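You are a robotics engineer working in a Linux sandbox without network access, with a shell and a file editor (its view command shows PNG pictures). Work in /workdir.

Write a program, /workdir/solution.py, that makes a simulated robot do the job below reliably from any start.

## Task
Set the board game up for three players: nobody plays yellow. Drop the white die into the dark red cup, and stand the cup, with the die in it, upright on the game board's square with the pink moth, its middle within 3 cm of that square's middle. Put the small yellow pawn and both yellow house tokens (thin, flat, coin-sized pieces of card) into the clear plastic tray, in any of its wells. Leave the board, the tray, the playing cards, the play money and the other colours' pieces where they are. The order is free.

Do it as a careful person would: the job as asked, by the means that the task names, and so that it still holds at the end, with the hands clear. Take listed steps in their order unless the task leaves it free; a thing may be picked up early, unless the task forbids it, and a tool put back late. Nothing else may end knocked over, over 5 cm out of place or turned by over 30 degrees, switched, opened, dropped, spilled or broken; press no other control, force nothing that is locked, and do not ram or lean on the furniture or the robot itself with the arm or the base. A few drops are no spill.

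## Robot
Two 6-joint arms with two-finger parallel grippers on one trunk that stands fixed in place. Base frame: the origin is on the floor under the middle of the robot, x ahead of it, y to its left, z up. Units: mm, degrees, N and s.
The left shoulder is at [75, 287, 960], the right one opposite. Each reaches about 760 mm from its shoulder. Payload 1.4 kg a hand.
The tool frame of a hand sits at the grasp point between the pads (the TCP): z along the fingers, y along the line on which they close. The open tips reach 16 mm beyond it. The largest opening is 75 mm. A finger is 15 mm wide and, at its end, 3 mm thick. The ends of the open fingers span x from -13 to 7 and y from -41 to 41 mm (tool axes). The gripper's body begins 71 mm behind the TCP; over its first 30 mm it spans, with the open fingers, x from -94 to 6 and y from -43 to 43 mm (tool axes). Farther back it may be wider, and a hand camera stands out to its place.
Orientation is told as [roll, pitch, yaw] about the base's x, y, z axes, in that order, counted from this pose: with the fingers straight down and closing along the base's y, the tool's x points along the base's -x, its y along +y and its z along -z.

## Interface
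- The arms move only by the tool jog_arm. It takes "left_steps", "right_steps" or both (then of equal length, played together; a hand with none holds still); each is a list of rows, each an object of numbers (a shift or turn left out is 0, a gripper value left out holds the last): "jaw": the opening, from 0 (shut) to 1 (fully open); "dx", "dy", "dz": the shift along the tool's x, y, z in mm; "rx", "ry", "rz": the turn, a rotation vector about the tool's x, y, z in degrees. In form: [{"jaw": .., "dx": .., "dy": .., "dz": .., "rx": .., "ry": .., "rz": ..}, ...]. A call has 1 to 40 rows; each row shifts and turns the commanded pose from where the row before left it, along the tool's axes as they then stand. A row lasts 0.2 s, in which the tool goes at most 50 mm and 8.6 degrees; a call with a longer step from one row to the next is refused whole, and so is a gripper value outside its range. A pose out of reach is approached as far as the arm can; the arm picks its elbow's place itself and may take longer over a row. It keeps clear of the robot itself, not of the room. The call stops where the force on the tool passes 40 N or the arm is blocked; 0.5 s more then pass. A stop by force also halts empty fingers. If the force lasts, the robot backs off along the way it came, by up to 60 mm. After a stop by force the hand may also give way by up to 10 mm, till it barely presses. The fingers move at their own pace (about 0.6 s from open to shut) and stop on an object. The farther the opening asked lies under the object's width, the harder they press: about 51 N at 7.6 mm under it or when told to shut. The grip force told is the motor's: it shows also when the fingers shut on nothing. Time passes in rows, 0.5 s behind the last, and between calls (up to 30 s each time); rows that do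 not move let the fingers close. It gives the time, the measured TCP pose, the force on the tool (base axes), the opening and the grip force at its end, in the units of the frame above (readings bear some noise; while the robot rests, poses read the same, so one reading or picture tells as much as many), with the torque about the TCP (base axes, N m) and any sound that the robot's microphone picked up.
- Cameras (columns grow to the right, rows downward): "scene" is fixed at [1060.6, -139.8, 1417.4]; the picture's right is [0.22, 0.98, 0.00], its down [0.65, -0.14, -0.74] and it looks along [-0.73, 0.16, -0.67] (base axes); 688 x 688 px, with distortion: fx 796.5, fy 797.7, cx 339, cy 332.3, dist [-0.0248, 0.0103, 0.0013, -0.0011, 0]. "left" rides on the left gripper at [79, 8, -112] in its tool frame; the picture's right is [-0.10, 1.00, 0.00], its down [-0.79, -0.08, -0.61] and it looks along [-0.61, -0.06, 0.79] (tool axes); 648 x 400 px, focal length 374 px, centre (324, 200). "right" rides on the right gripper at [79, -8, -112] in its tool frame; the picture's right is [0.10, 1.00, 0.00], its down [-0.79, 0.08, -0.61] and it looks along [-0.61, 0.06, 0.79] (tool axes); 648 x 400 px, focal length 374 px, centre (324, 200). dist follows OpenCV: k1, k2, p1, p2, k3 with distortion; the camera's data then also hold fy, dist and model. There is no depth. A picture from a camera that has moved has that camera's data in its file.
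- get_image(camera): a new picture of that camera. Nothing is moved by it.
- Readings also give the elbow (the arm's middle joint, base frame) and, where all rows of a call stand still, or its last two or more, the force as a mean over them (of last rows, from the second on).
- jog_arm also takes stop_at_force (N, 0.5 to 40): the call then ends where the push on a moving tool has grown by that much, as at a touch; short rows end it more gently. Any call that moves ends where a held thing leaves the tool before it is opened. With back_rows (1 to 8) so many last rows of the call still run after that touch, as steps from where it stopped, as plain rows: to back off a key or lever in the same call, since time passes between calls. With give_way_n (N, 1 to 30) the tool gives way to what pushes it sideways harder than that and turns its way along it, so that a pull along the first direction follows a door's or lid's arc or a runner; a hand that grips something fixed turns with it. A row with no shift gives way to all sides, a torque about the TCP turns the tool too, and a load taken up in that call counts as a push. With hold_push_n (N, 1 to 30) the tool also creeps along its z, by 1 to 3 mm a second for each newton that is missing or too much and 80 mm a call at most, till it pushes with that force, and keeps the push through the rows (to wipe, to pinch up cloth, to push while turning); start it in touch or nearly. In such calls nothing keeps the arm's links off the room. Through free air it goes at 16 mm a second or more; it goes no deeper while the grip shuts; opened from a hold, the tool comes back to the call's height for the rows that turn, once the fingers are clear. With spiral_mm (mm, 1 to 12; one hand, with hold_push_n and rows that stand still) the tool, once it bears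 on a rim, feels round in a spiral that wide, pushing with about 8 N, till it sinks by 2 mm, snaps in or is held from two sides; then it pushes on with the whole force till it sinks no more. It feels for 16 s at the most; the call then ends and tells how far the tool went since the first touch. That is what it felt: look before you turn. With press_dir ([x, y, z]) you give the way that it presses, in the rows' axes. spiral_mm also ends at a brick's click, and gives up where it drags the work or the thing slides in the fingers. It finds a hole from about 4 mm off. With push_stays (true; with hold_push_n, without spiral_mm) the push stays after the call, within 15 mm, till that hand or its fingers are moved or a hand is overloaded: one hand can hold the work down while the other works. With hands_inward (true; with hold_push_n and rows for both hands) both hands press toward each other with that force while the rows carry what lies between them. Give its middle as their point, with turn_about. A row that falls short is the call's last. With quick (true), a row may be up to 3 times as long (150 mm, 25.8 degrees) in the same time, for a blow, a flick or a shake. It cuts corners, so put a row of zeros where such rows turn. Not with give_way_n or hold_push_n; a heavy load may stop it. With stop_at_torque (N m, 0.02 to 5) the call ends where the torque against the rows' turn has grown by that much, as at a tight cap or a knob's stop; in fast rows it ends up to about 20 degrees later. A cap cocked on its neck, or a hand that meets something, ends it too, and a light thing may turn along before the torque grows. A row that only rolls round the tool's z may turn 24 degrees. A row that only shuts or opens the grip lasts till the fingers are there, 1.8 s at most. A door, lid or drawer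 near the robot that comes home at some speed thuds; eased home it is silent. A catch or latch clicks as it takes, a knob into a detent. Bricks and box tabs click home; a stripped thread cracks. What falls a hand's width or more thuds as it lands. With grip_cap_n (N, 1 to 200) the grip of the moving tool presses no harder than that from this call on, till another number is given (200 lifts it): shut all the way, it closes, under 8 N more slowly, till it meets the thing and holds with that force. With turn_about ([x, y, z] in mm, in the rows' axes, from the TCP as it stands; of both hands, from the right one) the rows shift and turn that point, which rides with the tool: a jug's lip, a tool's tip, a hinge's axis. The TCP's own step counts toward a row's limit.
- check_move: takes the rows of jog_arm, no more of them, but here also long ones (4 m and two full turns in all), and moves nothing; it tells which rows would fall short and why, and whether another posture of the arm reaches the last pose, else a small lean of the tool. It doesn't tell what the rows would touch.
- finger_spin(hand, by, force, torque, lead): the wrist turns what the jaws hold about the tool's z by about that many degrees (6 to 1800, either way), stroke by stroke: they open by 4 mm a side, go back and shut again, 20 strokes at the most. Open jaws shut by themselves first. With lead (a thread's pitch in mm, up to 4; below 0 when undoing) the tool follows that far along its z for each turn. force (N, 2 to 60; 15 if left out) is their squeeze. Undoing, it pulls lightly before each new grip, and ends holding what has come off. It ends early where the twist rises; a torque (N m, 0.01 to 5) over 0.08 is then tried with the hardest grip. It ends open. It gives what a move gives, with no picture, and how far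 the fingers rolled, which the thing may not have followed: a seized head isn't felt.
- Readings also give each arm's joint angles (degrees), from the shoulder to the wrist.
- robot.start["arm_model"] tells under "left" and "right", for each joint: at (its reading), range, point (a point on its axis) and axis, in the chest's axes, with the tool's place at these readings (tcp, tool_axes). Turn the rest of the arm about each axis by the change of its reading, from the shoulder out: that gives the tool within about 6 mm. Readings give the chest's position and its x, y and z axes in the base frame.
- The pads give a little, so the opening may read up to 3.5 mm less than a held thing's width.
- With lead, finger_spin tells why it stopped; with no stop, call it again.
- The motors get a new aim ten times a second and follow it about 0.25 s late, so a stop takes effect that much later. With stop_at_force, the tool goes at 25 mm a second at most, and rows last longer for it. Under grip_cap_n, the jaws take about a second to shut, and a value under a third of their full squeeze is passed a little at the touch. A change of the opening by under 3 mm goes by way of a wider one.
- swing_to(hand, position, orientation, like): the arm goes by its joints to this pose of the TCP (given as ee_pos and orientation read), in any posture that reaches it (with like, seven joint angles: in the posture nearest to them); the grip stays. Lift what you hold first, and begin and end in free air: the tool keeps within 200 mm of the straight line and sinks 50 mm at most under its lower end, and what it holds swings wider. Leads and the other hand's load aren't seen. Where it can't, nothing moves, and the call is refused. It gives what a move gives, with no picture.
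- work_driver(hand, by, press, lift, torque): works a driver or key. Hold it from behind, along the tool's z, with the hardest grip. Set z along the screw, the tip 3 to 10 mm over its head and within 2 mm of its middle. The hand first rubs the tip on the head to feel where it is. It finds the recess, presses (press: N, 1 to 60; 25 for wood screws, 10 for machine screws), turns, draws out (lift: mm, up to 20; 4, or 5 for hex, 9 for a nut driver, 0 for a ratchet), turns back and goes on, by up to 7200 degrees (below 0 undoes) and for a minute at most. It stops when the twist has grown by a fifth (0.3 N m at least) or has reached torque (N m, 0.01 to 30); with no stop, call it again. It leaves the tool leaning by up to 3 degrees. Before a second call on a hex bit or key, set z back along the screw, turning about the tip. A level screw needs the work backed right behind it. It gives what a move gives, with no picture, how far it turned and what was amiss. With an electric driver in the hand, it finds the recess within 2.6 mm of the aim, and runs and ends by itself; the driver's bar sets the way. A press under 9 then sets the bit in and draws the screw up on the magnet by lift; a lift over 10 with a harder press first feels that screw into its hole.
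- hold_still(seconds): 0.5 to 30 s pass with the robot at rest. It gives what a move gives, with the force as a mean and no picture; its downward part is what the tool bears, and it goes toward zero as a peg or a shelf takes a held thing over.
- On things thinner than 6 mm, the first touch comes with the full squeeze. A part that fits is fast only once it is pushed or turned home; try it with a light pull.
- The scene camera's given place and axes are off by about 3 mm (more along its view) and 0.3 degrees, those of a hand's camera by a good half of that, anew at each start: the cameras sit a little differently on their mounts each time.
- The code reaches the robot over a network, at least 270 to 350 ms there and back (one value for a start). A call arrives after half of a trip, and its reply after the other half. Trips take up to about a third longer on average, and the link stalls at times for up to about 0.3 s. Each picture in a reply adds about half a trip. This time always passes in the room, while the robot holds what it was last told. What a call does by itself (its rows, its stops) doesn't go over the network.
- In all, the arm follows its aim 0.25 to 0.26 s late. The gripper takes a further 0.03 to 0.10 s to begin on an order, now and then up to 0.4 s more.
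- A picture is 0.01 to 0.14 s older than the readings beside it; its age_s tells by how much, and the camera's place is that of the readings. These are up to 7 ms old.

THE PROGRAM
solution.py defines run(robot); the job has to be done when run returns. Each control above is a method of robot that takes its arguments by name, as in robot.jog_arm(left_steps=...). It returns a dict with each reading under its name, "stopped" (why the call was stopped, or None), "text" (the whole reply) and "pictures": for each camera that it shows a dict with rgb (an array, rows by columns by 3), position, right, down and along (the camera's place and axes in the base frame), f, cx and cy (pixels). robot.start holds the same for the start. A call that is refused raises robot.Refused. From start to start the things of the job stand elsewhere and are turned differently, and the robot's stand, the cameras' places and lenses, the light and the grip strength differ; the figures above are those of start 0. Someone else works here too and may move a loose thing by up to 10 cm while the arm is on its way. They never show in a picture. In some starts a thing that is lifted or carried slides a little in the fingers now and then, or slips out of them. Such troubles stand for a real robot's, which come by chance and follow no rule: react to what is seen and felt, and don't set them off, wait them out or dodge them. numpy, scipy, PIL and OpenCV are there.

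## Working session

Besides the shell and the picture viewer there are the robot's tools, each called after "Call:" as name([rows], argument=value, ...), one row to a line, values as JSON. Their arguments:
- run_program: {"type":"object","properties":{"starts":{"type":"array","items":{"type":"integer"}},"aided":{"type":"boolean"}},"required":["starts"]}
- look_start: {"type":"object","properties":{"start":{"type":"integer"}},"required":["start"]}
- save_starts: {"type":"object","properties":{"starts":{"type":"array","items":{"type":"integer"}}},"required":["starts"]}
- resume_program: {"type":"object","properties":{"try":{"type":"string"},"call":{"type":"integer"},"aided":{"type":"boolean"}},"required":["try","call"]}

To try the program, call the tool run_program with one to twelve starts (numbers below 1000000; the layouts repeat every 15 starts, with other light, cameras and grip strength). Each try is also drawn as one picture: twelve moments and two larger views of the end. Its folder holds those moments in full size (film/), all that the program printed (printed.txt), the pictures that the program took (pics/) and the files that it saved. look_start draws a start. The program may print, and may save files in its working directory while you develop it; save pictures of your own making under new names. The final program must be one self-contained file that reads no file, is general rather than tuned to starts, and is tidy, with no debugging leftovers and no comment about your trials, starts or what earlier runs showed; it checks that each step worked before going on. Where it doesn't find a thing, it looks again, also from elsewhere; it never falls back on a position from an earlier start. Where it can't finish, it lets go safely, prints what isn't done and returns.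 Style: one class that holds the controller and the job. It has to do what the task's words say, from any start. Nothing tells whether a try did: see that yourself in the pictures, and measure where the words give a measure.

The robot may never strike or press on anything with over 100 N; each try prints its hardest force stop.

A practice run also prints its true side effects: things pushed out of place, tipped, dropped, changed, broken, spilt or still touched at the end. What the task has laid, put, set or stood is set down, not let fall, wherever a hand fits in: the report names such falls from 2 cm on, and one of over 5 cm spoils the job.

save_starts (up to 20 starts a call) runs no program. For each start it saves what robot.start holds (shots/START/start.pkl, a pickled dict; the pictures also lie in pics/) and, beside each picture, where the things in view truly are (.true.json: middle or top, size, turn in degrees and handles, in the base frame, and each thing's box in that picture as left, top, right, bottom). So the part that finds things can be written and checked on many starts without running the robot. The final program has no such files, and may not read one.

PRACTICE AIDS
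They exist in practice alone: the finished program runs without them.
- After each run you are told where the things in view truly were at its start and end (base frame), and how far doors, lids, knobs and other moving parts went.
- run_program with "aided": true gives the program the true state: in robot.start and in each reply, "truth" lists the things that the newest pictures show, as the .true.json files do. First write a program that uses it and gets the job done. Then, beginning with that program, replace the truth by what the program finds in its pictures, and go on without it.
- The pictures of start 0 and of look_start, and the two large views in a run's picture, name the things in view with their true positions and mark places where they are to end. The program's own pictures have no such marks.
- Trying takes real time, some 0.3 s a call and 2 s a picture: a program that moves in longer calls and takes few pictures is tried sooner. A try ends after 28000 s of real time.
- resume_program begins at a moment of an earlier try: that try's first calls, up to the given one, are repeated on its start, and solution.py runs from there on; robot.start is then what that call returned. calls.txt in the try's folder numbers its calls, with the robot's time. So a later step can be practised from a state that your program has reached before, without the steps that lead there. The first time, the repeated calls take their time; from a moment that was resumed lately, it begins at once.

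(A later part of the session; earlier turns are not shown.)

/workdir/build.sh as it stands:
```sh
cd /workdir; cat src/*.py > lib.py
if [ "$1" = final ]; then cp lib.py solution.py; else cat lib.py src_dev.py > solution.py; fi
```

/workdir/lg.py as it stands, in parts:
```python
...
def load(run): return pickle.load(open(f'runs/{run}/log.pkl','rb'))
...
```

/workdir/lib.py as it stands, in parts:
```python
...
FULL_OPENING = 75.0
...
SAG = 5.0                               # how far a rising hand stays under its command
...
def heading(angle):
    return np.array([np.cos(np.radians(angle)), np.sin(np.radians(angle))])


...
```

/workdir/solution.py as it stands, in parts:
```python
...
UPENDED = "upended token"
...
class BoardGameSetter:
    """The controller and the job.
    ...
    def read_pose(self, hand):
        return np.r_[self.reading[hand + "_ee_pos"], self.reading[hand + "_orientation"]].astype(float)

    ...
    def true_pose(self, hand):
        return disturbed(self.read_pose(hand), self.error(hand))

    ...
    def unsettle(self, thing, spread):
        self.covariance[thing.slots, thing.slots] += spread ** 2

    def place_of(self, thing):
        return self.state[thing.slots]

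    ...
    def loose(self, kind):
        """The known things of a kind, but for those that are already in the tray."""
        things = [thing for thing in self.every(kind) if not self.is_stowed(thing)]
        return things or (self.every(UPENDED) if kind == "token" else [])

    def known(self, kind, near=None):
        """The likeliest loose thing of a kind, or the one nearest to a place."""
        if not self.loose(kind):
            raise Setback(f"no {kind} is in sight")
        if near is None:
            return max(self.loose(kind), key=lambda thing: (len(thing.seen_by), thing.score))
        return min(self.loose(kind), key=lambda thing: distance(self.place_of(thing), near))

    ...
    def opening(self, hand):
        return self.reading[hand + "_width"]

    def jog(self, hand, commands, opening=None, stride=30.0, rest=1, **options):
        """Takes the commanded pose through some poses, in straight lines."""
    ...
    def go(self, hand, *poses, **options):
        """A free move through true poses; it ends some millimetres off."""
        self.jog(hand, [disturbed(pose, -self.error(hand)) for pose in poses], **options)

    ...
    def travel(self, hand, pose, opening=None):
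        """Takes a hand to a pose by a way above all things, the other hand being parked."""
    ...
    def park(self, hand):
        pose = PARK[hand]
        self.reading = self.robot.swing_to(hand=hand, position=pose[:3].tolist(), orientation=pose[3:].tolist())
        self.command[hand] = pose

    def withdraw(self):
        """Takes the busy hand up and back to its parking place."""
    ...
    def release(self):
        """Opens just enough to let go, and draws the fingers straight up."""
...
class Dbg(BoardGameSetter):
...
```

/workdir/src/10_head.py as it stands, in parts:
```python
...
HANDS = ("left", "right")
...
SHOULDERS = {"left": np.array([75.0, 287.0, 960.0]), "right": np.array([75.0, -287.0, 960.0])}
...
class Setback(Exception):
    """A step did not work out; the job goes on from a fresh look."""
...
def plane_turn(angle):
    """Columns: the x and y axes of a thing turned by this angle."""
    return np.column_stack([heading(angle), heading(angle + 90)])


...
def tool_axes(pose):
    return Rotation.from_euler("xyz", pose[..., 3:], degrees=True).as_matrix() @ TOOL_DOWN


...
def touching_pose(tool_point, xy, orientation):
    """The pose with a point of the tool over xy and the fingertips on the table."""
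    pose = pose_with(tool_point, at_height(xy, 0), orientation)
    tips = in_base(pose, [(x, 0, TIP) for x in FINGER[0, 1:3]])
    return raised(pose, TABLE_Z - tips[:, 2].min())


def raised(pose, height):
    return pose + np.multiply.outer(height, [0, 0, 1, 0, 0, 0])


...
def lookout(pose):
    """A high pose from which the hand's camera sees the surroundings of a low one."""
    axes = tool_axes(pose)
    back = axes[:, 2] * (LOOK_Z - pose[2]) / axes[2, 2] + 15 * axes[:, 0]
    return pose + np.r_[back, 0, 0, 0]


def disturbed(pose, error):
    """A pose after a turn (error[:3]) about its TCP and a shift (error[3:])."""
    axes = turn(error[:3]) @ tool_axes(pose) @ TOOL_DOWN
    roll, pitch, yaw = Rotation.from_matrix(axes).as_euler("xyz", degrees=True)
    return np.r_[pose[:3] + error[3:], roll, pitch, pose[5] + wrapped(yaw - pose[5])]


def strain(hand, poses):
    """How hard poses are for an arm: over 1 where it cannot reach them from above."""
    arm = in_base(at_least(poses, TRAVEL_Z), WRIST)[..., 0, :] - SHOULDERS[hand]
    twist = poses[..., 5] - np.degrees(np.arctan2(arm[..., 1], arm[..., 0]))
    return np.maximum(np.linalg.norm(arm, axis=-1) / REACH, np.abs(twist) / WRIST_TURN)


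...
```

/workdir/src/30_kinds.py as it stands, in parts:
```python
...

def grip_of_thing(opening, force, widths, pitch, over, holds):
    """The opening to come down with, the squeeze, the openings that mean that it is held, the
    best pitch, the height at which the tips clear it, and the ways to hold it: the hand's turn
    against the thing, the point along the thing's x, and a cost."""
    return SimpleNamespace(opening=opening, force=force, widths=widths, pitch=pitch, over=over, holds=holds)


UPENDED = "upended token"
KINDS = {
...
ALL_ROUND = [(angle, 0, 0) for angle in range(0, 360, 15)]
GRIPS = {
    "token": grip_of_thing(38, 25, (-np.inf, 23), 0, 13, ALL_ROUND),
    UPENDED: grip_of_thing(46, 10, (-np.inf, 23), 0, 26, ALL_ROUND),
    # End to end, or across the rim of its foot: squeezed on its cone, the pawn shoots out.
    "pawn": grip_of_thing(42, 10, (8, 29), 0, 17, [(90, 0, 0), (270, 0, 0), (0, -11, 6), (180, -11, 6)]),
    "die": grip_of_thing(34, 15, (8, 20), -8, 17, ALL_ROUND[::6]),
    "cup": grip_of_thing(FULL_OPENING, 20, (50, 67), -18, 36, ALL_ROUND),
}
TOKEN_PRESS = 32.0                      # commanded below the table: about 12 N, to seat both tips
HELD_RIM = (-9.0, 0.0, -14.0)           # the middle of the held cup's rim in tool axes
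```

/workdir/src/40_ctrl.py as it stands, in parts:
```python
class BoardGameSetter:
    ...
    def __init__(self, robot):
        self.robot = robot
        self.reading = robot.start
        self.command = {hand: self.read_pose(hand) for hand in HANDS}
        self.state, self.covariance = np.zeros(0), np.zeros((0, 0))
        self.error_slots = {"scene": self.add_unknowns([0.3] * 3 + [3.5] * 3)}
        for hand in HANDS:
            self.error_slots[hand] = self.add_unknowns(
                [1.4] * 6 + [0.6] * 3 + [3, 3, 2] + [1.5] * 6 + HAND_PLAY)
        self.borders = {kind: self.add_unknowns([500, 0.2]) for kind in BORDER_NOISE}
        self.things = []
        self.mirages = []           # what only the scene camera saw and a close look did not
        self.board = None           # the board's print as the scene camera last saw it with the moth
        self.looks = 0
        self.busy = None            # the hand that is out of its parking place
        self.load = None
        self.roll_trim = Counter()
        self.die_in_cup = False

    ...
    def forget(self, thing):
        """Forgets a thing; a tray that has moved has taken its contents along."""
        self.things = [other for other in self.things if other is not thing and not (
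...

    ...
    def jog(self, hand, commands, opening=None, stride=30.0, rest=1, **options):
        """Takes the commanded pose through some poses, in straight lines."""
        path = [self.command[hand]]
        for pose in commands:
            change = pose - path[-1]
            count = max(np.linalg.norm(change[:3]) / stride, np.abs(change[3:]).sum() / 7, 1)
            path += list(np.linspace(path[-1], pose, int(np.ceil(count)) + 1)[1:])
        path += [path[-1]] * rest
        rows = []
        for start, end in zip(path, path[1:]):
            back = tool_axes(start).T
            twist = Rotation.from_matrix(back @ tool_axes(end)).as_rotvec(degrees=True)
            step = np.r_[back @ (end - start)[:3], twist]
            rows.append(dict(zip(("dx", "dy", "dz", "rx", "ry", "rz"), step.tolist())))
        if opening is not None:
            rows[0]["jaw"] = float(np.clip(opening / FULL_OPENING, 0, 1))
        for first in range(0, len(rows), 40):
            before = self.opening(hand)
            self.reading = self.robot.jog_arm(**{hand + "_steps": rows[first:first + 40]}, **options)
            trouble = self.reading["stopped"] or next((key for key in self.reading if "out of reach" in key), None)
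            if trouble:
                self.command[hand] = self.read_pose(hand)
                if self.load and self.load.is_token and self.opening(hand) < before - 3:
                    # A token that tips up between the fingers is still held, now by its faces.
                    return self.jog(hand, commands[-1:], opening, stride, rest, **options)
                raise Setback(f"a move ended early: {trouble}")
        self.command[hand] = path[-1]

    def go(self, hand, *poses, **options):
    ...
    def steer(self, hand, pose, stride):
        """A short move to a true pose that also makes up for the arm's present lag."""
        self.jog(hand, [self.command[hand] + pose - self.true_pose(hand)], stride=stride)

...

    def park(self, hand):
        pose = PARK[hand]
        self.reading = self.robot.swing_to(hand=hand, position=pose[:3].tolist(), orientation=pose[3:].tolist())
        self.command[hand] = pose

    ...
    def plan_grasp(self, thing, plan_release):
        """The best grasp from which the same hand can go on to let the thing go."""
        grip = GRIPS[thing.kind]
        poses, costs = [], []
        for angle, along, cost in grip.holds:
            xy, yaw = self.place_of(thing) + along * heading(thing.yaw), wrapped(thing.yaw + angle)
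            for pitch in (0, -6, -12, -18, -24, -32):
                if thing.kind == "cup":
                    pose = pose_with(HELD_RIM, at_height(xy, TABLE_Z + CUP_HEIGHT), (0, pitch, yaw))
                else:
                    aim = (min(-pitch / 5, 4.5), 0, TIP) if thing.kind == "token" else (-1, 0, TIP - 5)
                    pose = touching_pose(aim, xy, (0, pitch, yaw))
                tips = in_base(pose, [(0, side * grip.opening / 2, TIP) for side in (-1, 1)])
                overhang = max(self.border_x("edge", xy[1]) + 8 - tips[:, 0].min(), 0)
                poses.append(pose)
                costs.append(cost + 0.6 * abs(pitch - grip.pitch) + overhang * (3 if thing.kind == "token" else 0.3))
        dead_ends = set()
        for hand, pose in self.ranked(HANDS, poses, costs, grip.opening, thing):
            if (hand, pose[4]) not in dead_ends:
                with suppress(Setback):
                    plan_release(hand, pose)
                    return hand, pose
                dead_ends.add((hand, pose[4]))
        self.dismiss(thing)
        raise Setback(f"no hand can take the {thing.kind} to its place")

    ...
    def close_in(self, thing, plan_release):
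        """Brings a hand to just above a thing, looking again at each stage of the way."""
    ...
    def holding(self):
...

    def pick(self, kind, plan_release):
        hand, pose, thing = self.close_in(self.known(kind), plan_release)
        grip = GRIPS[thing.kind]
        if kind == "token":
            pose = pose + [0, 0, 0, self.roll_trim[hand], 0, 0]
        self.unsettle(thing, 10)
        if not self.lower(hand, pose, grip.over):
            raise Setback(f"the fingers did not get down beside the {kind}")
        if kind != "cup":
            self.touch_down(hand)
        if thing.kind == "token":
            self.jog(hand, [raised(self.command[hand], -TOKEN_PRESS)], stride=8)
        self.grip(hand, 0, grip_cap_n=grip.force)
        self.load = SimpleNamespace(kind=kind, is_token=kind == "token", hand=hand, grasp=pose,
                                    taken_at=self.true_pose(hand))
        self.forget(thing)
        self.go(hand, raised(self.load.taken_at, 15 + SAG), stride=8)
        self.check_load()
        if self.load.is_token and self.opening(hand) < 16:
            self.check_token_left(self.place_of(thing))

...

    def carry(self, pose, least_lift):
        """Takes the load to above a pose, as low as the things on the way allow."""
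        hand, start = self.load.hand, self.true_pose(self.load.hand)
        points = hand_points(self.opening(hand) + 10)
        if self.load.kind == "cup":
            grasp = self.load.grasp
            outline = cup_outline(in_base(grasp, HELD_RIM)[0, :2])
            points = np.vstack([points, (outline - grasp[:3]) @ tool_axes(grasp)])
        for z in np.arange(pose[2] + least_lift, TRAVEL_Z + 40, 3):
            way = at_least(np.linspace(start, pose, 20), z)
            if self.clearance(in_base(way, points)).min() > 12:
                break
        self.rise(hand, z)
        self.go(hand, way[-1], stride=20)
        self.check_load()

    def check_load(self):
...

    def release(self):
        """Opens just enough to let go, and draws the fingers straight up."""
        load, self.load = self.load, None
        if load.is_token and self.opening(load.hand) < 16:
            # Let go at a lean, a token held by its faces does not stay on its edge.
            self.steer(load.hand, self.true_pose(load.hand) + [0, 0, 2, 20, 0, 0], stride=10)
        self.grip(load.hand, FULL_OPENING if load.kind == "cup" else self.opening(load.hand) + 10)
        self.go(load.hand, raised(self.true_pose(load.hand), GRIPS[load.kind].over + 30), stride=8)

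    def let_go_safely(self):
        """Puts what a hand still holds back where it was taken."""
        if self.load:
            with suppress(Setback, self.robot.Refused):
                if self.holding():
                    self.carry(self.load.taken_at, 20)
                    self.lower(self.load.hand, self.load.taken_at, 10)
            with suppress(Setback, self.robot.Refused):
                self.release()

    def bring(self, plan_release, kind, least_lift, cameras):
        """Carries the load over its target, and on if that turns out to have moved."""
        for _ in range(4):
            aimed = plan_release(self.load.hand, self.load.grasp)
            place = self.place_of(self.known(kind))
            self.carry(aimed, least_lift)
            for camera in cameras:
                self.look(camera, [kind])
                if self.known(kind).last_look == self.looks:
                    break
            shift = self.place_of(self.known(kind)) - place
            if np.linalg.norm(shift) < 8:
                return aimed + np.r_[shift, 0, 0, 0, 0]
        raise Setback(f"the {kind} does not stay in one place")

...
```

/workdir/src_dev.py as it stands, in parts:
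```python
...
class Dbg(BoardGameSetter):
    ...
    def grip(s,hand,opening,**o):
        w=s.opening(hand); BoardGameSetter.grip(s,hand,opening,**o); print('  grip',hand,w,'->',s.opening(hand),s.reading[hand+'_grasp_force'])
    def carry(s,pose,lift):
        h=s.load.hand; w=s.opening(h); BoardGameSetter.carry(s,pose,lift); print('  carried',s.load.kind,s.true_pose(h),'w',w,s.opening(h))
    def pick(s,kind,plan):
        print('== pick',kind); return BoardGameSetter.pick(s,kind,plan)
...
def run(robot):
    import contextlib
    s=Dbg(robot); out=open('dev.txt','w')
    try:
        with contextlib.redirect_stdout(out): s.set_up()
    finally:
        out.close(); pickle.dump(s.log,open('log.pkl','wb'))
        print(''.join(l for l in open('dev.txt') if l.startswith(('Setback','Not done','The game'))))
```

Call:
run_program(starts=[19,23], aided=true)

```text
start 19: the program ran to its end; ended at 292 s after 146 calls; force stops 0; side effects: none; picture: runs/014_start19/film.png
truly, at the start (base frame, mm): die middle [449.0, 37.0, 746.0], turned -177.0 degrees; dice cup middle [476.0, -171.0, 778.0], turned -174.0 degrees; pink moth square top [595.0, -219.0, 741.0], turned -90.0 degrees; yellow pawn middle [475.0, 53.0, 745.0], turned -90.0 degrees; clear game tray middle [672.0, 171.0, 753.0], turned 134.0 degrees; yellow house token middle [488.0, 227.0, 740.0], turned 43.0 degrees; yellow house token middle [453.0, 185.0, 740.0], turned -43.0 degrees; yellow-backed purple crab card middle [493.0, -249.0, 740.0]; yellow-backed golden moth card middle [500.0, -247.0, 744.0]; yellow-backed sand crab card middle [497.0, -249.0, 742.0]; yellow-backed night moth card middle [499.0, -247.0, 743.0]; yellow-backed turtle card middle [495.0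, -251.0, 741.0]; yellow-backed silver whale card middle [503.0, -247.0, 746.0]; yellow-backed white egret card middle [503.0, -247.0, 745.0]; yellow-backed red crane card middle [502.0, -248.0, 745.0]; yellow-backed speckled hen card middle [501.0, -250.0, 744.0]
truly, at the end (base frame, mm): die middle [449.0, 37.0, 746.0], turned -177.0 degrees; dice cup middle [476.0, -171.0, 778.0], turned -174.0 degrees; pink moth square top [595.0, -219.0, 741.0], turned -90.0 degrees; yellow pawn middle [475.0, 53.0, 745.0], turned -90.0 degrees; clear game tray middle [672.0, 171.0, 753.0], turned 134.0 degrees; yellow house token middle [538.0, 211.0, 740.0], turned 149.0 degrees; yellow house token middle [453.0, 185.0, 740.0], turned -43.0 degrees; yellow-backed purple crab card middle [493.0, -249.0, 740.0]; yellow-backed turtle card middle [495.0, -251.0, 741.0]; yellow-backed sand crab card middle [497.0, -249.0, 742.0]; yellow-backed golden moth card middle [500.0, -247.0, 744.0]; yellow-backed night moth card middle [499.0, -247.0, 743.0]; yellow-backed speckled hen card middle [501.0, -250.0, 744.0]; yellow-backed red crane card middle [502.0, -248.0, 745.0]; yellow-backed silver whale card middle [503.0, -247.0, 746.0]; blue-backed pink moth card middle [499.0, -347.0, 740.0]

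 plain open 60 push 15 force 25
moved [-0. -3.]
 roll 0 lev0.7 dy-0.7 F[  0.   7. -16.] T0.38 -> r-3.9 dy-18.8 F[ -0.   1. -13.] T-0.25 w 19.6 19.6 up21 d[-26.1   9.3   6.3  -1.3] moved [-2.  8.]
 roll 3 lev2.4 dy0.0 F[ -1.   2. -15.] T0.41 -> r-0.9 dy-16.5 F[ -1.  -1. -14.] T-0.28 w 19.3 19.3 up23 d[-21.6   5.9   5.3  -1.2] moved [1. 1.]
 roll -3 lev-1.0 dy-0.7 F[ -0.   5. -16.] T-0.49 -> r-5.0 dy-19.2 F[  1.   3. -14.] T-0.24 w 19.3 19.3 up28 d[-25.3   6.4   5.3  -0.8] 
 give open 60 push 15 force 25
moved [ 0. -1.]
 roll 0 lev0.3 dy-0.5 F[ -0.   6. -17.] T-0.06 -> r-5.2 dy-26.5 F[  0.   2. -15.] T-0.24 w 19.5 19.5 up19 d[-32.    8.9   7.2  -0.9] moved [-3. -1.]
 roll 3 lev2.2 dy-0.2 F[ -0.   6. -17.] T0.29 -> r-2.6 dy-20.4 F[  0.   1. -15.] T-0.30 w 19.2 19.2 up16 d[-26.4   7.5   6.6  -1.1] moved [ 2. -0.]
 roll -3 lev-0.3 dy-0.9 F[  0.   5. -16.] T-0.50 -> r-7.1 dy-32.4 F[  0.   1. -15.] T-0.22 w 19.4 19.4 up19 d[-34.5   8.    7.7  -0.7] 
 plain open 46 push 15 force 25
moved [-2.  0.]
 roll 0 lev0.5 dy-0.8 F[  0.   7. -16.] T0.31 -> r-3.2 dy-17.5 F[ -0.   1. -14.] T-0.28 w 19.3 19.3 up24 d[-24.8   8.6   5.8  -1.2] moved [2. 3.]
 roll 3 lev2.8 dy-0.3 F[  1.   8. -15.] T0.28 -> r-0.1 dy-12.9 F[  0.   1. -15.] T-0.30 w 19.1 19.1 up23 d[-18.2   5.    4.7  -1.1] moved [ 5. -0.]
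 roll -3 lev-1.7 dy-0.6 F[ -1.   5. -16.] T-0.43 -> r-2.4 dy-3.7 F[ -1.   1. -15.] T0.00 w 11.4 0.2 up27 d[-10.6   4.    2.2  -1.6] 
 give open 60 push 10 force 20
moved [ -5. -47.]
 roll 0 lev0.7 dy-0.9 F[ -1.  -2. -12.] T0.19 -> r-1.1 dy-7.9 F[  0.   1. -11.] T-0.05 w 12.6 0.1 up27 d[-12.8   4.4   3.3  -1.2] a move ended early: left hand out of reach, approached as far as the arm can

start 23: the program ran to its end; ended at 367 s after 181 calls; force stops 0; side effects: none; picture: runs/014_start23/film.png
truly, at the start (base frame, mm): die middle [398.0, 15.0, 746.0], turned 83.0 degrees; dice cup middle [417.0, -80.0, 778.0], turned 65.0 degrees; pink moth square top [545.0, -169.0, 741.0], turned -90.0 degrees; yellow pawn middle [425.0, 103.0, 745.0], turned -90.0 degrees; clear game tray middle [619.0, 164.0, 753.0], turned -19.0 degrees; yellow house token middle [426.0, 334.0, 740.0], turned -93.0 degrees; yellow house token middle [503.0, 399.0, 740.0], turned 13.0 degrees; yellow-backed golden moth card middle [450.0, -197.0, 744.0]; yellow-backed purple crab card middle [443.0, -199.0, 740.0]; yellow-backed silver whale card middle [453.0, -197.0, 746.0]; yellow-backed night moth card middle [449.0, -197.0, 743.0]; yellow-backed sand crab card middle [447.0, -199.0, 742.0]; yellow-backed red crane card middle [452.0, -198.0, 745.0]; yellow-backed turtle card middle [445.0, -201.0, 741.0]; yellow-backed speckled hen card middle [451.0, -200.0, 744.0]; yellow-backed starfish card middle [456.0, -203.0, 742.0]
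truly, at the end (base frame, mm): die middle [398.0, 15.0, 746.0], turned 83.0 degrees; dice cup middle [417.0, -80.0, 778.0], turned 65.0 degrees; pink moth square top [545.0, -169.0, 741.0], turned -90.0 degrees; yellow pawn middle [425.0, 103.0, 745.0], turned -90.0 degrees; clear game tray middle [619.0, 164.0, 753.0], turned -19.0 degrees; yellow house token middle [426.0, 334.0, 740.0], turned -93.0 degrees; yellow house token middle [498.0, 397.0, 740.0], turned 0.0 degrees; blue-backed golden carp card middle [454.0, -302.0, 746.0]; blue-backed pink moth card middle [449.0, -297.0, 740.0]; blue-backed squid card middle [450.0, -307.0, 741.0]; blue-backed golden pheasant card middle [457.0, -303.0, 745.0]; blue-backed blue whale card middle [452.0, -293.0, 741.0]; blue-backed yellow fish card middle [453.0, -309.0, 742.0]; blue-backed green carp card middle [457.0, -298.0, 745.0]; blue-backed red beetle card middle [455.0, -307.0, 743.0]; blue-backed brown snail card middle [457.0, -306.0, 744.0]

 plain open 60 push 15 force 25
moved [-1. -5.]
 roll 0 lev0.0 dy0.3 F[  0.  -2. -15.] T-0.47 -> r2.9 dy12.8 F[ -1.  -0. -15.] T0.25 w 18.9 4.0 up5 d[-7.4 -4.7 -1.8 -0.8] moved [4. 8.]
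 roll 3 lev1.9 dy0.5 F[ -0.  -5. -14.] T0.44 -> r7.0 dy22.5 F[  0.  -3. -12.] T0.16 w 19.6 19.6 up20 d[-28.   -8.   -6.7  -0.6] moved [ -7. -10.]
 roll -3 lev-2.5 dy0.1 F[ -0.  -3. -17.] T-0.46 -> r1.7 dy16.1 F[ -1.  -3. -14.] T0.21 w 19.3 19.3 up18 d[-20.8  -6.4  -5.8  -1.1] 
 give open 60 push 15 force 25
moved [-0.  0.]
 roll 0 lev0.3 dy0.7 F[ -1.  -1. -15.] T0.52 -> r6.7 dy29.3 F[  1.  -2. -15.] T0.12 w 19.4 19.4 up10 d[-35.5 -10.   -8.9  -1.1] moved [ 1. -1.]
 roll 3 lev1.9 dy0.1 F[ -0.  -7. -16.] T0.45 -> r2.5 dy5.9 F[ -0.  -4. -16.] T0.12 w 0.0 0.0 up18 d[-9.9 -4.1 -2.5 -1.2] moved [ 1. 11.]
 roll -3 lev-2.1 dy0.3 F[ -1.  -3. -15.] T-0.45 -> r2.1 dy15.5 F[ -1.  -4. -16.] T0.27 w 19.0 19.0 up7 d[-23.5  -6.7  -6.1  -1.1] 
 plain open 46 push 15 force 25
moved [ -6. -11.]
 roll 0 lev0.1 dy0.3 F[ -1.  -8. -15.] T-0.39 -> r5.1 dy20.5 F[  0.  -3. -15.] T0.18 w 19.3 19.3 up20 d[-25.5  -8.4  -6.5  -1.2] moved [6. 0.]
 roll 3 lev2.6 dy0.6 F[  0.  -6. -16.] T0.36 -> r8.0 dy23.4 F[  1.  -1. -13.] T0.19 w 19.2 19.2 up21 d[-30.6  -9.8  -7.1  -0.9] moved [0. 2.]
 roll -3 lev-3.0 dy0.1 F[ -0.  -7. -17.] T-0.37 -> r-0.4 dy11.4 F[ -1.  -1. -15.] T0.08 w 0.1 0.1 up16 d[-13.3  -2.4  -4.2  -0.8] 
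 give open 60 push 10 force 20
moved [-2.  5.]
 roll 0 lev0.5 dy0.2 F[ -0.  -6. -11.] T0.29 -> r4.7 dy19.6 F[  0.  -1. -11.] T0.09 w 19.4 19.4 up24 d[-25.2  -8.5  -6.2  -1.1] moved [ 3. -7.]
 roll 3 lev3.1 dy0.1 F[ -0.  -4. -13.] T0.34 -> r7.5 dy20.6 F[  1.  -1. -10.] T0.12 w 19.3 19.3 up27 d[-28.   -7.5  -6.3  -0.4] moved [2. 1.]
 roll -3 lev-2.3 dy0.1 F[ -1.  -4. -11.] T-0.28 -> r0.9 dy13.6 F[  0.  -2. -12.] T0.15 w 19.5 19.5 up24 d[-16.4  -5.6  -5.   -0.5]
```

```bash
cd /workdir && python - <<'E'
p='src/10_head.py'; s=open(p).read()
s=s.replace('''def strain(hand, poses):''','''def pressing(hand, pose, depth):
    """The command that makes a hand on the table push straight down.

    The soft arm yields mostly at its shoulder, so the command has to turn about that.
    """
    arm = pose[:3] - SHOULDERS[hand]
    swing = np.cross((0, 0, 1), arm) * depth / (arm[:2] @ arm[:2])
    return disturbed(pose, np.r_[np.degrees(swing), np.cross(swing, arm)])


def strain(hand, poses):''')
open(p,'w').write(s)
E
cat > exp2.py <<'E'


import io,contextlib,itertools
class X(Dbg):
    def look(s,camera,kinds=None): BoardGameSetter.look(s,camera,kinds)
    def shoot(s,camera):
        with contextlib.redirect_stdout(io.StringIO()): return Dbg.shoot(s,camera)
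    def lower(s,*a): return BoardGameSetter.lower(s,*a)
    def grip(s,*a,**k): return BoardGameSetter.grip(s,*a,**k)
    def touch_down(s,*a): return BoardGameSetter.touch_down(s,*a)
    def ft(s,h):
        A=tool_axes(s.read_pose(h)); return f"F{np.round(A.T@s.reading[h+'_wrist_force'],0)} T{(A.T@s.reading[h+'_wrist_torque'])[0]:.2f}"
    def trial(s,h,pose,press,force,home):
        s.lower(h,pose,13); s.touch_down(h); c0=s.command[h]
        if press: s.jog(h,[pressing(h,c0,press)],stride=8)
        b=s.true_pose(h); print(f'r{b[3]:.1f}',s.ft(h),end=' ')
        s.load=SimpleNamespace(kind='token',is_token=True,hand=h,grasp=pose,taken_at=b)
        s.grip(h,0,grip_cap_n=force)
        c=s.true_pose(h); print(f'-> r{c[3]:.1f} d{(c-b)[:2]@plane_turn(pose[5])}','w',s.opening(h),end=' ')
        s.jog(h,[c0,raised(c0,32)],stride=8); print(s.opening(h),end=' ')
        p=pose.copy(); p[:2]=home if s.opening(h)>16 else p[:2]
        s.lower(h,raised(p,2),8)
        s.release()
def run(robot):
    s=X(robot); h='left'
    for k in HANDS: s.park(k)
    s.look('scene')
    t=max(s.loose('token'),key=lambda t:s.place_of(t)[0]); xy=s.place_of(t); home=xy+[-12,0]
    big=75 if xy[1]<300 else -75
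    for yaw,pitch,press,force in [(big,0,25,25),(big,0,0,12),(0,-12,25,25),(0,-12,0,12)]:
      try:
        aim=(min(-pitch/5,4.5),0,16)
        pose=touching_pose(aim,xy,(0,pitch,yaw)); s.travel(h,lookout(pose),38); s.look(h); s.travel(h,raised(pose,30),38)
        print('\nyaw',yaw,'pitch',pitch,'press',press,'force',force)
        for roll in [0,1.5,-1.5,3,-3]:
            s.look(h,['token',UPENDED]); t=s.known('token',xy)
            if t.last_look!=s.looks or t.kind!='token': print('lost'); raise Setback('x')
            print('moved',((s.place_of(t)-xy)@plane_turn(yaw)).round())
            xy=s.place_of(t); s.unsettle(t,30); pose=touching_pose(aim,xy,(roll,pitch,yaw))
            s.go(h,raised(pose,25),opening=38)
            print(' roll',roll,end=' '); s.trial(h,pose,press,force,home)
      except Setback as e: print(e); s.load=None; s.withdraw()
E
sh build.sh; cat exp2.py >> solution.py
```

```text
(no output)
```

Call:
run_program(starts=[19,23], aided=true)

```text
start 19: the program ran to its end; ended at 518 s after 291 calls; force stops 1, the hardest at 40 N; side effects: none; picture: runs/015_start19/film.png
truly, at the start (base frame, mm): die middle [449.0, 37.0, 746.0], turned -177.0 degrees; dice cup middle [476.0, -171.0, 778.0], turned -174.0 degrees; pink moth square top [595.0, -219.0, 741.0], turned -90.0 degrees; yellow pawn middle [475.0, 53.0, 745.0], turned -90.0 degrees; clear game tray middle [672.0, 171.0, 753.0], turned 134.0 degrees; yellow house token middle [488.0, 227.0, 740.0], turned 43.0 degrees; yellow house token middle [453.0, 185.0, 740.0], turned -43.0 degrees; yellow-backed purple crab card middle [493.0, -249.0, 740.0]; yellow-backed golden moth card middle [500.0, -247.0, 744.0]; yellow-backed sand crab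 card middle [497.0, -249.0, 742.0]; yellow-backed night moth card middle [499.0, -247.0, 743.0]; yellow-backed turtle card middle [495.0, -251.0, 741.0]; yellow-backed silver whale card middle [503.0, -247.0, 746.0]; yellow-backed white egret card middle [503.0, -247.0, 745.0]; yellow-backed red crane card middle [502.0, -248.0, 745.0]; yellow-backed speckled hen card middle [501.0, -250.0, 744.0]
truly, at the end (base frame, mm): die middle [449.0, 37.0, 746.0], turned -177.0 degrees; dice cup middle [476.0, -171.0, 778.0], turned -174.0 degrees; pink moth square top [595.0, -219.0, 741.0], turned -90.0 degrees; yellow pawn middle [475.0, 53.0, 745.0], turned -90.0 degrees; clear game tray middle [672.0, 171.0, 753.0], turned 134.0 degrees; yellow house token middle [457.0, 233.0, 740.0], turned 11.0 degrees; yellow house token middle [453.0, 185.0, 740.0], turned -43.0 degrees; yellow-backed purple crab card middle [493.0, -249.0, 740.0]; yellow-backed turtle card middle [495.0, -251.0, 741.0]; yellow-backed sand crab card middle [497.0, -249.0, 742.0]; yellow-backed golden moth card middle [500.0, -247.0, 744.0]; yellow-backed night moth card middle [499.0, -247.0, 743.0]; yellow-backed speckled hen card middle [501.0, -250.0, 744.0]; yellow-backed red crane card middle [502.0, -248.0, 745.0]; yellow-backed silver whale card middle [503.0, -247.0, 746.0]; blue-backed pink moth card middle [499.0, -347.0, 740.0]

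yaw 75 pitch 0 press 25 force 25
moved [-0. -3.]
 roll 0 r0.6 F[  2.   7. -14.] T0.00 -> r-0.1 d[-2.6 -4.2] w 19.1 19.1 moved [-3. 14.]
 roll 1.5 r1.5 F[ -0.   5. -12.] T0.19 -> r0.4 d[-2.5 -4.9] w 19.3 19.3 moved [0. 1.]
 roll -1.5 r-0.8 F[  1.   3. -14.] T-0.36 -> r-1.4 d[-1.8 -3.3] w 19.4 19.4 moved [ 3. -6.]
 roll 3 r4.0 F[ -1.   6. -14.] T0.22 -> r2.6 d[-0.7 -9. ] w 0.0 0.0 a move ended early: left hand out of reach, approached as far as the arm can

yaw 75 pitch 0 press 0 force 12
moved [-1. -2.]
 roll 0 r0.6 F[ 1.  7. -7.] T0.10 -> r-0.6 d[ 0.1 -6.8] w 19.5 19.5 moved [-1.  6.]
 roll 1.5 r1.8 F[ 1.  6. -6.] T0.10 -> r0.2 d[ 0.9 -7.2] w 19.6 19.6 moved [-2.  1.]
 roll -1.5 r-1.6 F[ 1.  3. -8.] T-0.12 -> r-2.3 d[-0.6 -3.7] w 19.5 19.5 moved [ 2. -1.]
 roll 3 r2.4 F[-0. -0. -3.] T-0.00 -> r1.9 d[-0.  -1.9] w 0.0 0.0 a move ended early: left hand out of reach, approached as far as the arm can

yaw 0 pitch -12 press 25 force 25
moved [-0. -3.]
 roll 0 r0.3 F[  1.   1. -16.] T-0.04 -> r0.2 d[ 5.  -1.1] w 19.7 19.7 moved [ 1. -0.]
 roll 1.5 r1.7 F[ -0.   2. -17.] T0.29 -> r0.5 d[10.4 -4.8] w 19.2 19.2 moved [-6.  3.]
 roll -1.5 r-1.5 F[  2.  -1. -18.] T-0.35 -> r-0.4 d[12.8  3.8] w 19.3 19.0 moved [ 3. -3.]
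 roll 3 r3.1 F[  2.   2. -15.] T0.23 -> r0.6 d[  1.1 -10.1] w 0.4 0.3 moved [ 0. -1.]
 roll -3 r-2.9 F[  1.  -1. -16.] T-0.20 -> r-1.6 d[2.7 7.1] w 0.0 0.0 
yaw 0 pitch -12 press 0 force 12
moved [ 0. -0.]
 roll 0 r-0.1 F[ 0.  0. -9.] T-0.15 -> r-0.2 d[ 7.8 -0.1] w 19.6 19.6 moved [0. 1.]
 roll 1.5 r1.4 F[ 3.  2. -8.] T0.12 -> r0.5 d[11.1 -5. ] w 19.6 19.6 moved [-2. -0.]
 roll -1.5 r-1.7 F[ 2.  0. -9.] T-0.08 -> r-0.2 d[3.3 7.4] w 0.2 0.2 moved [-14.   7.]
 roll 3 r2.9 F[ 2.  1. -8.] T0.11 -> r2.2 d[ 3. -3.] w 0.2 0.2 moved [-1.  1.]
 roll -3 r-3.1 F[  3.  -1. -10.] T-0.15 -> r-2.0 d[6.8 3.7] w 0.2 0.2

start 23: the program ran to its end; ended at 607 s after 333 calls; force stops 1, the hardest at 40 N; side effects: none; picture: runs/015_start23/film.png
truly, at the start (base frame, mm): die middle [398.0, 15.0, 746.0], turned 83.0 degrees; dice cup middle [417.0, -80.0, 778.0], turned 65.0 degrees; pink moth square top [545.0, -169.0, 741.0], turned -90.0 degrees; yellow pawn middle [425.0, 103.0, 745.0], turned -90.0 degrees; clear game tray middle [619.0, 164.0, 753.0], turned -19.0 degrees; yellow house token middle [426.0, 334.0, 740.0], turned -93.0 degrees; yellow house token middle [503.0, 399.0, 740.0], turned 13.0 degrees; yellow-backed golden moth card middle [450.0, -197.0, 744.0]; yellow-backed purple crab card middle [443.0, -199.0, 740.0]; yellow-backed silver whale card middle [453.0, -197.0, 746.0]; yellow-backed night moth card middle [449.0, -197.0, 743.0]; yellow-backed sand crab card middle [447.0, -199.0, 742.0]; yellow-backed red crane card middle [452.0, -198.0, 745.0]; yellow-backed turtle card middle [445.0, -201.0, 741.0]; yellow-backed speckled hen card middle [451.0, -200.0, 744.0]; yellow-backed starfish card middle [456.0, -203.0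, 742.0]
truly, at the end (base frame, mm): die middle [398.0, 15.0, 746.0], turned 83.0 degrees; dice cup middle [417.0, -80.0, 778.0], turned 65.0 degrees; pink moth square top [545.0, -169.0, 741.0], turned -90.0 degrees; yellow pawn middle [425.0, 103.0, 745.0], turned -90.0 degrees; clear game tray middle [619.0, 164.0, 753.0], turned -19.0 degrees; yellow house token middle [490.0, 397.0, 740.0], turned 23.0 degrees; blue-backed golden carp card middle [454.0, -302.0, 746.0]; blue-backed pink moth card middle [449.0, -297.0, 740.0]; blue-backed squid card middle [450.0, -307.0, 741.0]; blue-backed golden pheasant card middle [457.0, -303.0, 745.0]; blue-backed blue whale card middle [452.0, -293.0, 741.0]; blue-backed yellow fish card middle [453.0, -309.0, 742.0]; blue-backed green carp card middle [457.0, -298.0, 745.0]; blue-backed red beetle card middle [455.0, -307.0, 743.0]; blue-backed brown snail card middle [457.0, -306.0, 744.0]; blue-backed green snail card middle [455.0, -292.0, 742.0]

yaw -75 pitch 0 press 25 force 25
moved [-1. -5.]
 roll 0 r-0.9 F[ -0.  -6. -14.] T-0.25 -> r0.3 d[-1.5  6.4] w 19.2 19.2 moved [-1. -6.]
 roll 1.5 r-0.0 F[  1.  -4. -14.] T0.26 -> r1.0 d[-2.6  5.6] w 19.4 19.4 moved [-0. -2.]
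 roll -1.5 r-2.2 F[ -0.  -5. -11.] T-0.27 -> r-0.4 d[-1.5  8.5] w 19.2 19.2 moved [1. 2.]
 roll 3 r2.3 F[  1.  -4. -13.] T0.19 -> r1.4 d[-0.5 -5.1] w 0.0 0.0 moved [-1.  1.]
 roll -3 r-3.9 F[  1.  -8. -13.] T-0.27 -> r-2.1 d[-0.1  9.9] w 0.0 0.0 
yaw -75 pitch 0 press 0 force 12
moved [-1. -2.]
 roll 0 r-0.0 F[-0.  2. -5.] T-0.03 -> r1.0 d[-0.5  4. ] w 19.7 19.7 moved [ 2. -2.]
 roll 1.5 r1.9 F[ 0. -3. -5.] T0.09 -> r2.6 d[-1.3  3.4] w 19.6 19.6 moved [2. 3.]
 roll -1.5 r-0.9 F[-0. -3. -5.] T-0.06 -> r0.1 d[-0.3  4.5] w 19.8 19.8 moved [-2. -1.]
 roll 3 r2.3 F[ 1. -6. -8.] T0.06 -> r2.0 d[-1.2 -0.1] w 0.5 0.5 moved [-1.  4.]
 roll -3 r-3.4 F[ 0. -1. -6.] T-0.06 -> r-1.8 d[-0.2  6.6] w 0.4 0.4 
yaw 0 pitch -12 press 25 force 25
moved [-3. -3.]
 roll 0 r0.0 F[  0.   0. -16.] T0.12 -> r0.6 d[3.  0.8] w 12.4 0.1 moved [ -5. -11.]
 roll 1.5 r1.0 F[ -2.   0. -14.] T0.27 -> r0.6 d[12.   0.2] w 19.5 19.5 moved [ 3. 13.]
 roll -1.5 r-1.8 F[ -2.  -1. -14.] T-0.26 -> r-1.0 d[3.1 5.2] w 0.2 0.2 moved [2. 1.]
 roll 3 r2.7 F[  2.  -0. -14.] T0.26 -> r2.1 d[ 1.5 -3.3] w 0.0 0.0 moved [ 2. -5.]
 roll -3 r-3.0 F[  1.  -1. -13.] T-0.31 -> r-2.0 d[3.6 5.5] w 0.2 0.2 
yaw 0 pitch -12 press 0 force 12
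moved [-1. -3.]
 roll 0 r-0.0 F[ 4. -2. -8.] T-0.07 -> r0.2 d[5.6 1.3] w 19.7 19.7 moved [-4.  7.]
 roll 1.5 r1.7 F[-2.  1. -4.] T0.10 -> r1.5 d[ 1.6 -1.6] w 0.0 0.0 moved [ 4. -1.]
 roll -1.5 r-1.7 F[ 0. -1. -5.] T-0.10 -> r-0.8 d[3.  2.7] w 19.4 19.4 moved [-5.  1.]
 roll 3 r3.3 F[-1.  1. -4.] T0.08 -> r2.7 d[ 3.  -2.1] w 0.0 0.0 moved [-3.  1.]
 roll -3 r-3.2 F[ 4. -2. -5.] T-0.07 -> r-2.4 d[4.4 4.4] w 0.4 0.4
```

```bash
cd /workdir && grep -v "jog_arm$\|get_image$" runs/015_start23/calls.txt | head; python - <<'E'
import re
for s in (19,23):
    L=[l.split() for l in open(f'runs/015_start{s}/calls.txt')]
    print([ (l[0],l[1]) for l in L if len(l)>4][:10])
E
ls runs/015_start23 runs/015_start23/film | head -30
```

```text
1 1.1 s swing_to
2 2.7 s swing_to
[]
[]
runs/015_start23:
calls.txt
film
film.png
pics
printed.txt
solution.py

runs/015_start23/film:
00_0s.png
01_24s.png
02_60s.png
03_87s.png
04_113s.png
05_143s.png
06_202s.png
07_253s.png
08_316s.png
09_393s.png
10_543s.png
11_607s.png
```

```bash
cd /workdir && python - <<'E'
p='src/40_ctrl.py'; s=open(p).read()
def cut(a,b,new):
    global s
    i=s.index(a); j=s.index(b,i); s=s[:i]+new+s[j:]
s=s.replace("        self.roll_trim = Counter()\n","")
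cut("        for first in range(0, len(rows), 40):","        self.command[hand] = path[-1]\n",'''        for first in range(0, len(rows), 40):
            self.reading = self.robot.jog_arm(**{hand + "_steps": rows[first:first + 40]}, **options)
            trouble = self.reading["stopped"] or next((key for key in self.reading if "out of reach" in key), None)
            if trouble:
                self.command[hand] = self.read_pose(hand)
                raise Setback(f"a move ended early: {trouble}")
''')
s=s.replace('''    def park(self, hand):''','''    def seat_tips(self, hand):
        """Presses a hand on the table and rolls it until both fingertips bear."""
        lag = self.lag(hand)
        self.jog(hand, [pressing(hand, raised(self.command[hand], lag), lag + SEATING_DEPTH)], stride=8)
        first_side = None
        for _ in range(4):
            torque = tool_axes(self.read_pose(hand))[:, 0] @ self.reading[hand + "_wrist_torque"]
            if abs(torque) < SEATING_TORQUE:
                return
            first_side = first_side or np.sign(torque)
            past_level = np.sign(torque) != first_side
            roll = -np.sign(torque) * (0.5 if past_level else 1.0)
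            self.jog(hand, [self.command[hand] + [0, 0, 0, roll, 0, 0]], rest=2)
            if past_level:
                return

    def park(self, hand):''')
cut("    def pick(self, kind, plan_release):","    def carry(self",'''    def pick(self, kind, plan_release):
        hand, pose, thing = self.close_in(self.known(kind), plan_release)
        grip = GRIPS[thing.kind]
        self.unsettle(thing, 10)
        if not self.lower(hand, pose, grip.over):
            raise Setback(f"the fingers did not get down beside the {kind}")
        if kind != "cup":
            self.touch_down(hand)
        self.load = SimpleNamespace(kind=kind, hand=hand, grasp=pose, taken_at=self.true_pose(hand))
        self.forget(thing)
        if thing.kind == "token":
            self.seat_tips(hand)
        self.grip(hand, 0, grip_cap_n=grip.force)
        self.go(hand, self.load.taken_at, raised(self.load.taken_at, 15 + SAG), stride=8)
        self.check_load()

''')
s=s.replace('''        self.go(hand, way[-1], stride=20)
        self.check_load()
''','''        self.go(hand, way[-1], stride=20)
''')
s=s.replace('''            self.carry(aimed, least_lift)
''','''            self.carry(aimed, least_lift)
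            self.check_load()
''')
cut("    def release(self):","    def bring(self",'''    def release(self):
        """Opens just enough to let go, and draws the fingers straight up."""
        load, self.load = self.load, None
        self.grip(load.hand, FULL_OPENING if load.kind == "cup" else self.opening(load.hand) + 10)
        self.go(load.hand, raised(self.true_pose(load.hand), GRIPS[load.kind].over + 30), stride=8)

    def let_go_safely(self):
        """Puts what a hand may still hold back where it was taken.

        A token that has tipped up between the fingers does not show in their opening.  It is
        let go at a lean, so that it does not stay on its edge.
        """
        if not self.load:
            return
        hand, pose = self.load.hand, raised(self.load.taken_at, 2)
        with suppress(Setback, self.robot.Refused):
            if self.holding() or self.load.kind == "token":
                self.carry(pose, 15)
                self.lower(hand, pose, 10)
                if not self.holding():
                    leans = [pose + [0, 0, 2, roll, 0, 0] for roll in (-20, 20)]
                    self.steer(hand, min(leans, key=partial(strain, hand)), stride=10)
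        with suppress(Setback, self.robot.Refused):
            self.release()

''')
s=s.replace("costs.append(cost + 0.6 * abs(pitch - grip.pitch) + overhang","costs.append(cost + grip.pitch_cost * abs(pitch - grip.pitch) + overhang")
open(p,'w').write(s)

p='src/30_kinds.py'; s=open(p).read()
cut("def grip_of_thing","UPENDED =",'''def grip_of_thing(opening, force, widths, over, holds, pitch=0, pitch_cost=0.6):
    """The opening to come down with, the squeeze, the openings that mean that it is held, the
    height at which the tips clear it, the ways to hold it (the hand's turn against the thing,
    the point along the thing's x, a cost), the best pitch and the cost of each degree off it."""
    return SimpleNamespace(opening=opening, force=force, widths=widths, over=over, holds=holds,
                           pitch=pitch, pitch_cost=pitch_cost)


''')
cut("GRIPS = {","HELD_RIM",'''GRIPS = {
    # Best closed along the table's edge, so that a token that slips is not pushed off it.
    "token": grip_of_thing(38, 20, (16, 23), 13, [(angle, 0, 8 * heading(angle)[1] ** 2) for angle, _, _ in ALL_ROUND],
                           pitch_cost=2),
    UPENDED: grip_of_thing(46, 10, (16, 23), 26, ALL_ROUND),
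    # End to end, or across the rim of its foot: squeezed on its cone, the pawn shoots out.
    "pawn": grip_of_thing(42, 10, (8, 29), 17, [(90, 0, 0), (270, 0, 0), (0, -11, 6), (180, -11, 6)]),
    "die": grip_of_thing(34, 15, (8, 20), 17, ALL_ROUND[::6], pitch=-8),
    "cup": grip_of_thing(FULL_OPENING, 20, (50, 67), 36, ALL_ROUND, pitch=-18),
}
SEATING_DEPTH = 20.0                    # commanded under the table to press with about 12 N
SEATING_TORQUE = 0.13                   # N m; more than this, and only one fingertip bears
''')
open(p,'w').write(s)

p='src_dev.py'; s=open(p).read()
s=s.replace("    def pick(s,kind,plan):",'''    def seat_tips(s,h):
        a=s.true_pose(h); T=[]
        def jog(*A,**K):
            BoardGameSetter.jog(s,*A,**K); T.append(round(float(tool_axes(s.read_pose(h))[:,0]@s.reading[h+'_wrist_torque']),2))
        s.jog=jog
        try: BoardGameSetter.seat_tips(s,h)
        finally: del s.jog
        s.seated=s.true_pose(h); print('  seat',T,'roll',s.seated[3].round(1),'pitch',round(a[4]),'yaw',round(a[5]),'F',s.reading[h+'_wrist_force'])
    def pick(s,kind,plan):''')
s=s.replace("w=s.opening(hand); BoardGameSetter.grip(s,hand,opening,**o); print('  grip',hand,w,'->',s.opening(hand),s.reading[hand+'_grasp_force'])","w=s.opening(hand); a=s.true_pose(hand); BoardGameSetter.grip(s,hand,opening,**o); print('  grip',hand,w,'->',s.opening(hand),'slide',(s.true_pose(hand)-a)[:2]@plane_turn(a[5]))")
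s=s.replace("    s=Dbg(robot); out=open('dev.txt','w')",'''    real=robot
    class Spy:
        def __getattr__(_,k): return getattr(real,k)
        def jog_arm(_,**k):
            r=real.jog_arm(**k)
            if r['stopped']: print('STOP',r['stopped'][:150])
            return r
    s=Dbg(Spy()); out=open('dev.txt','w')''')
s=s.replace("('Setback','Not done','The game')","('Setback','Not done','The game','STOP')")
open(p,'w').write(s)
E
sh build.sh; cat > sm.py <<'E'
import sys,re,glob
for d in sys.argv[1:]:
  for f in sorted(glob.glob(f'runs/{d}*/dev.txt')):
    print('---',f.split('/')[1]); o=''
    for l in open(f):
        l=re.sub(r' +',' ',l.strip())
        if l.startswith('== pick'): o+='\n '+l[8:]
        elif l.startswith('['): o+=' '+l.split()[1][0].upper()
        elif l.startswith('grip'): o+=' g'+l.split('->')[1].replace(' slide ','').strip()
        elif l.startswith('seat'): o+=' '+l.split(' F ')[0]
        elif l.startswith('carried'): o+=' c'+str(round(float(l.split('[')[1].split()[2])))
        elif l.startswith('lower') and l.endswith('False'): o+=' LOWERFAIL'
        elif l.startswith(('peek','Setb','STOP','Not')): o+=' <'+l[:90]+'>'
    print(o[1:])
E
(time python t4.py die 009_start0 009_start2 009_start3 011_start16 011_start19 011_start20 011_start21 011_start22 011_start23) 2>&1 | python -c "
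import sys,re
t=sys.stdin.read()
print('false',sorted(re.findall(r'(\d+[lrs]):[^|]*?FALSE\[([^\]]*)\](0\.[789]\d)',t),key=lambda x:-float(x[2]))[:24])
print('true',re.findall(r'(\d+[lrs]): (0\.\d+/-?\d+|MISS)',t)); print(t[-60:])"
```

```text
false [('2l', '471.  -4.', '0.95'), ('25s', '601. 143.', '0.82'), ('21l', '536.  62.', '0.81'), ('10s', '501. -27.', '0.81'), ('12s', ' 435. -279.', '0.81'), ('20s', '588.  45.', '0.81'), ('24s', ' 369. -158.', '0.80'), ('21s', '321.  64.', '0.80'), ('26s', '439. -21.', '0.80'), ('1s', '411. 406.', '0.80'), ('9s', ' 448. -184.', '0.80'), ('14s', '494. 252.', '0.80'), ('18s', '430. 230.', '0.79'), ('1s', ' 438. -213.', '0.79'), ('6s', ' 433. -209.', '0.79'), ('9s', ' 399. -253.', '0.79'), ('14s', ' 374. -158.', '0.79'), ('19s', ' 377. -158.', '0.79'), ('29s', ' 375. -158.', '0.79'), ('1s', '631. 271.', '0.79'), ('7s', '629. 271.', '0.79'), ('11s', '630. 269.', '0.79'), ('14s', '632. 268.', '0.79'), ('17s', '631. 270.', '0.79')]
true [('1s', '0.82/0'), ('2r', '0.84/-5'), ('3r', '0.88/0'), ('5r', 'MISS'), ('6s', 'MISS'), ('7r', 'MISS'), ('1s', '0.79/-4'), ('2l', '0.93/-4'), ('3l', '0.84/-4'), ('4s', '0.79/-4'), ('5l', '0.84/-4'), ('6l', '0.76/1'), ('7s', '0.78/-4'), ('8l', '0.87/-4'), ('9l', '0.87/-4'), ('10l', '0.79/1'), ('11s', '0.78/-4'), ('12r', '0.82/1'), ('13r', '0.87/-4'), ('14s', '0.79/-4'), ('15s', '0.79/-4'), ('16l', '0.89/-4'), ('18s', '0.78/-4'), ('20s', '0.79/-4'), ('23s', 'MISS'), ('25s', '0.78/-4'), ('26l', '0.89/1'), ('27l', '0.83/1'), ('28s', '0.78/-4'), ('30s', '0.78/-4'), ('31r', '0.89/1'), ('32r', '0.84/-4'), ('34r', 'MISS'), ('1s', '0.87/1'), ('2r', '0.94/-4'), ('3r', '0.94/1'), ('5r', 'MISS'), ('6s', 'MISS'), ('7r', 'MISS'), ('8r', 'MISS'), ('21l', 'MISS'), ('1s', '0.87/2'), ('2l', 'MISS'), ('3l', '0.87/2'), ('5s',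 '0.88/1'), ('6l', '0.94/1'), ('7l', '0.82/1'), ('10s', 'MISS'), ('11r', 'MISS'), ('1s', '0.80/-8'), ('2r', 'MISS'), ('3r', '0.84/-3'), ('4r', '0.81/-3'), ('6r', 'MISS'), ('7s', 'MISS'), ('8r', 'MISS'), ('1s', '0.71/0'), ('2l', '0.88/-5'), ('3l', '0.94/0'), ('4l', '0.81/0'), ('8r', 'MISS'), ('9s', 'MISS'), ('10r', 'MISS'), ('1s', '0.88/-1'), ('2l', '0.91/-6'), ('3l', '0.89/-1'), ('6r', 'MISS'), ('7s', 'MISS'), ('8r', 'MISS'), ('1s', '0.80/4'), ('2l', '0.88/-6'), ('3l', '0.78/-1'), ('5r', 'MISS'), ('6s', 'MISS'), ('7r', 'MISS'), ('8r', 'MISS'), ('17l', 'MISS'), ('27l', 'MISS'), ('1s', '0.80/-3'), ('2l', '0.88/2'), ('3l', '0.82/2'), ('5r', 'MISS'), ('6s', 'MISS'), ('7r', 'MISS'), ('8r', 'MISS'), ('28l', 'MISS')]
365. 154.]0.66

real	5m14.647s
user	6m38.944s
sys	0m19.968s
```

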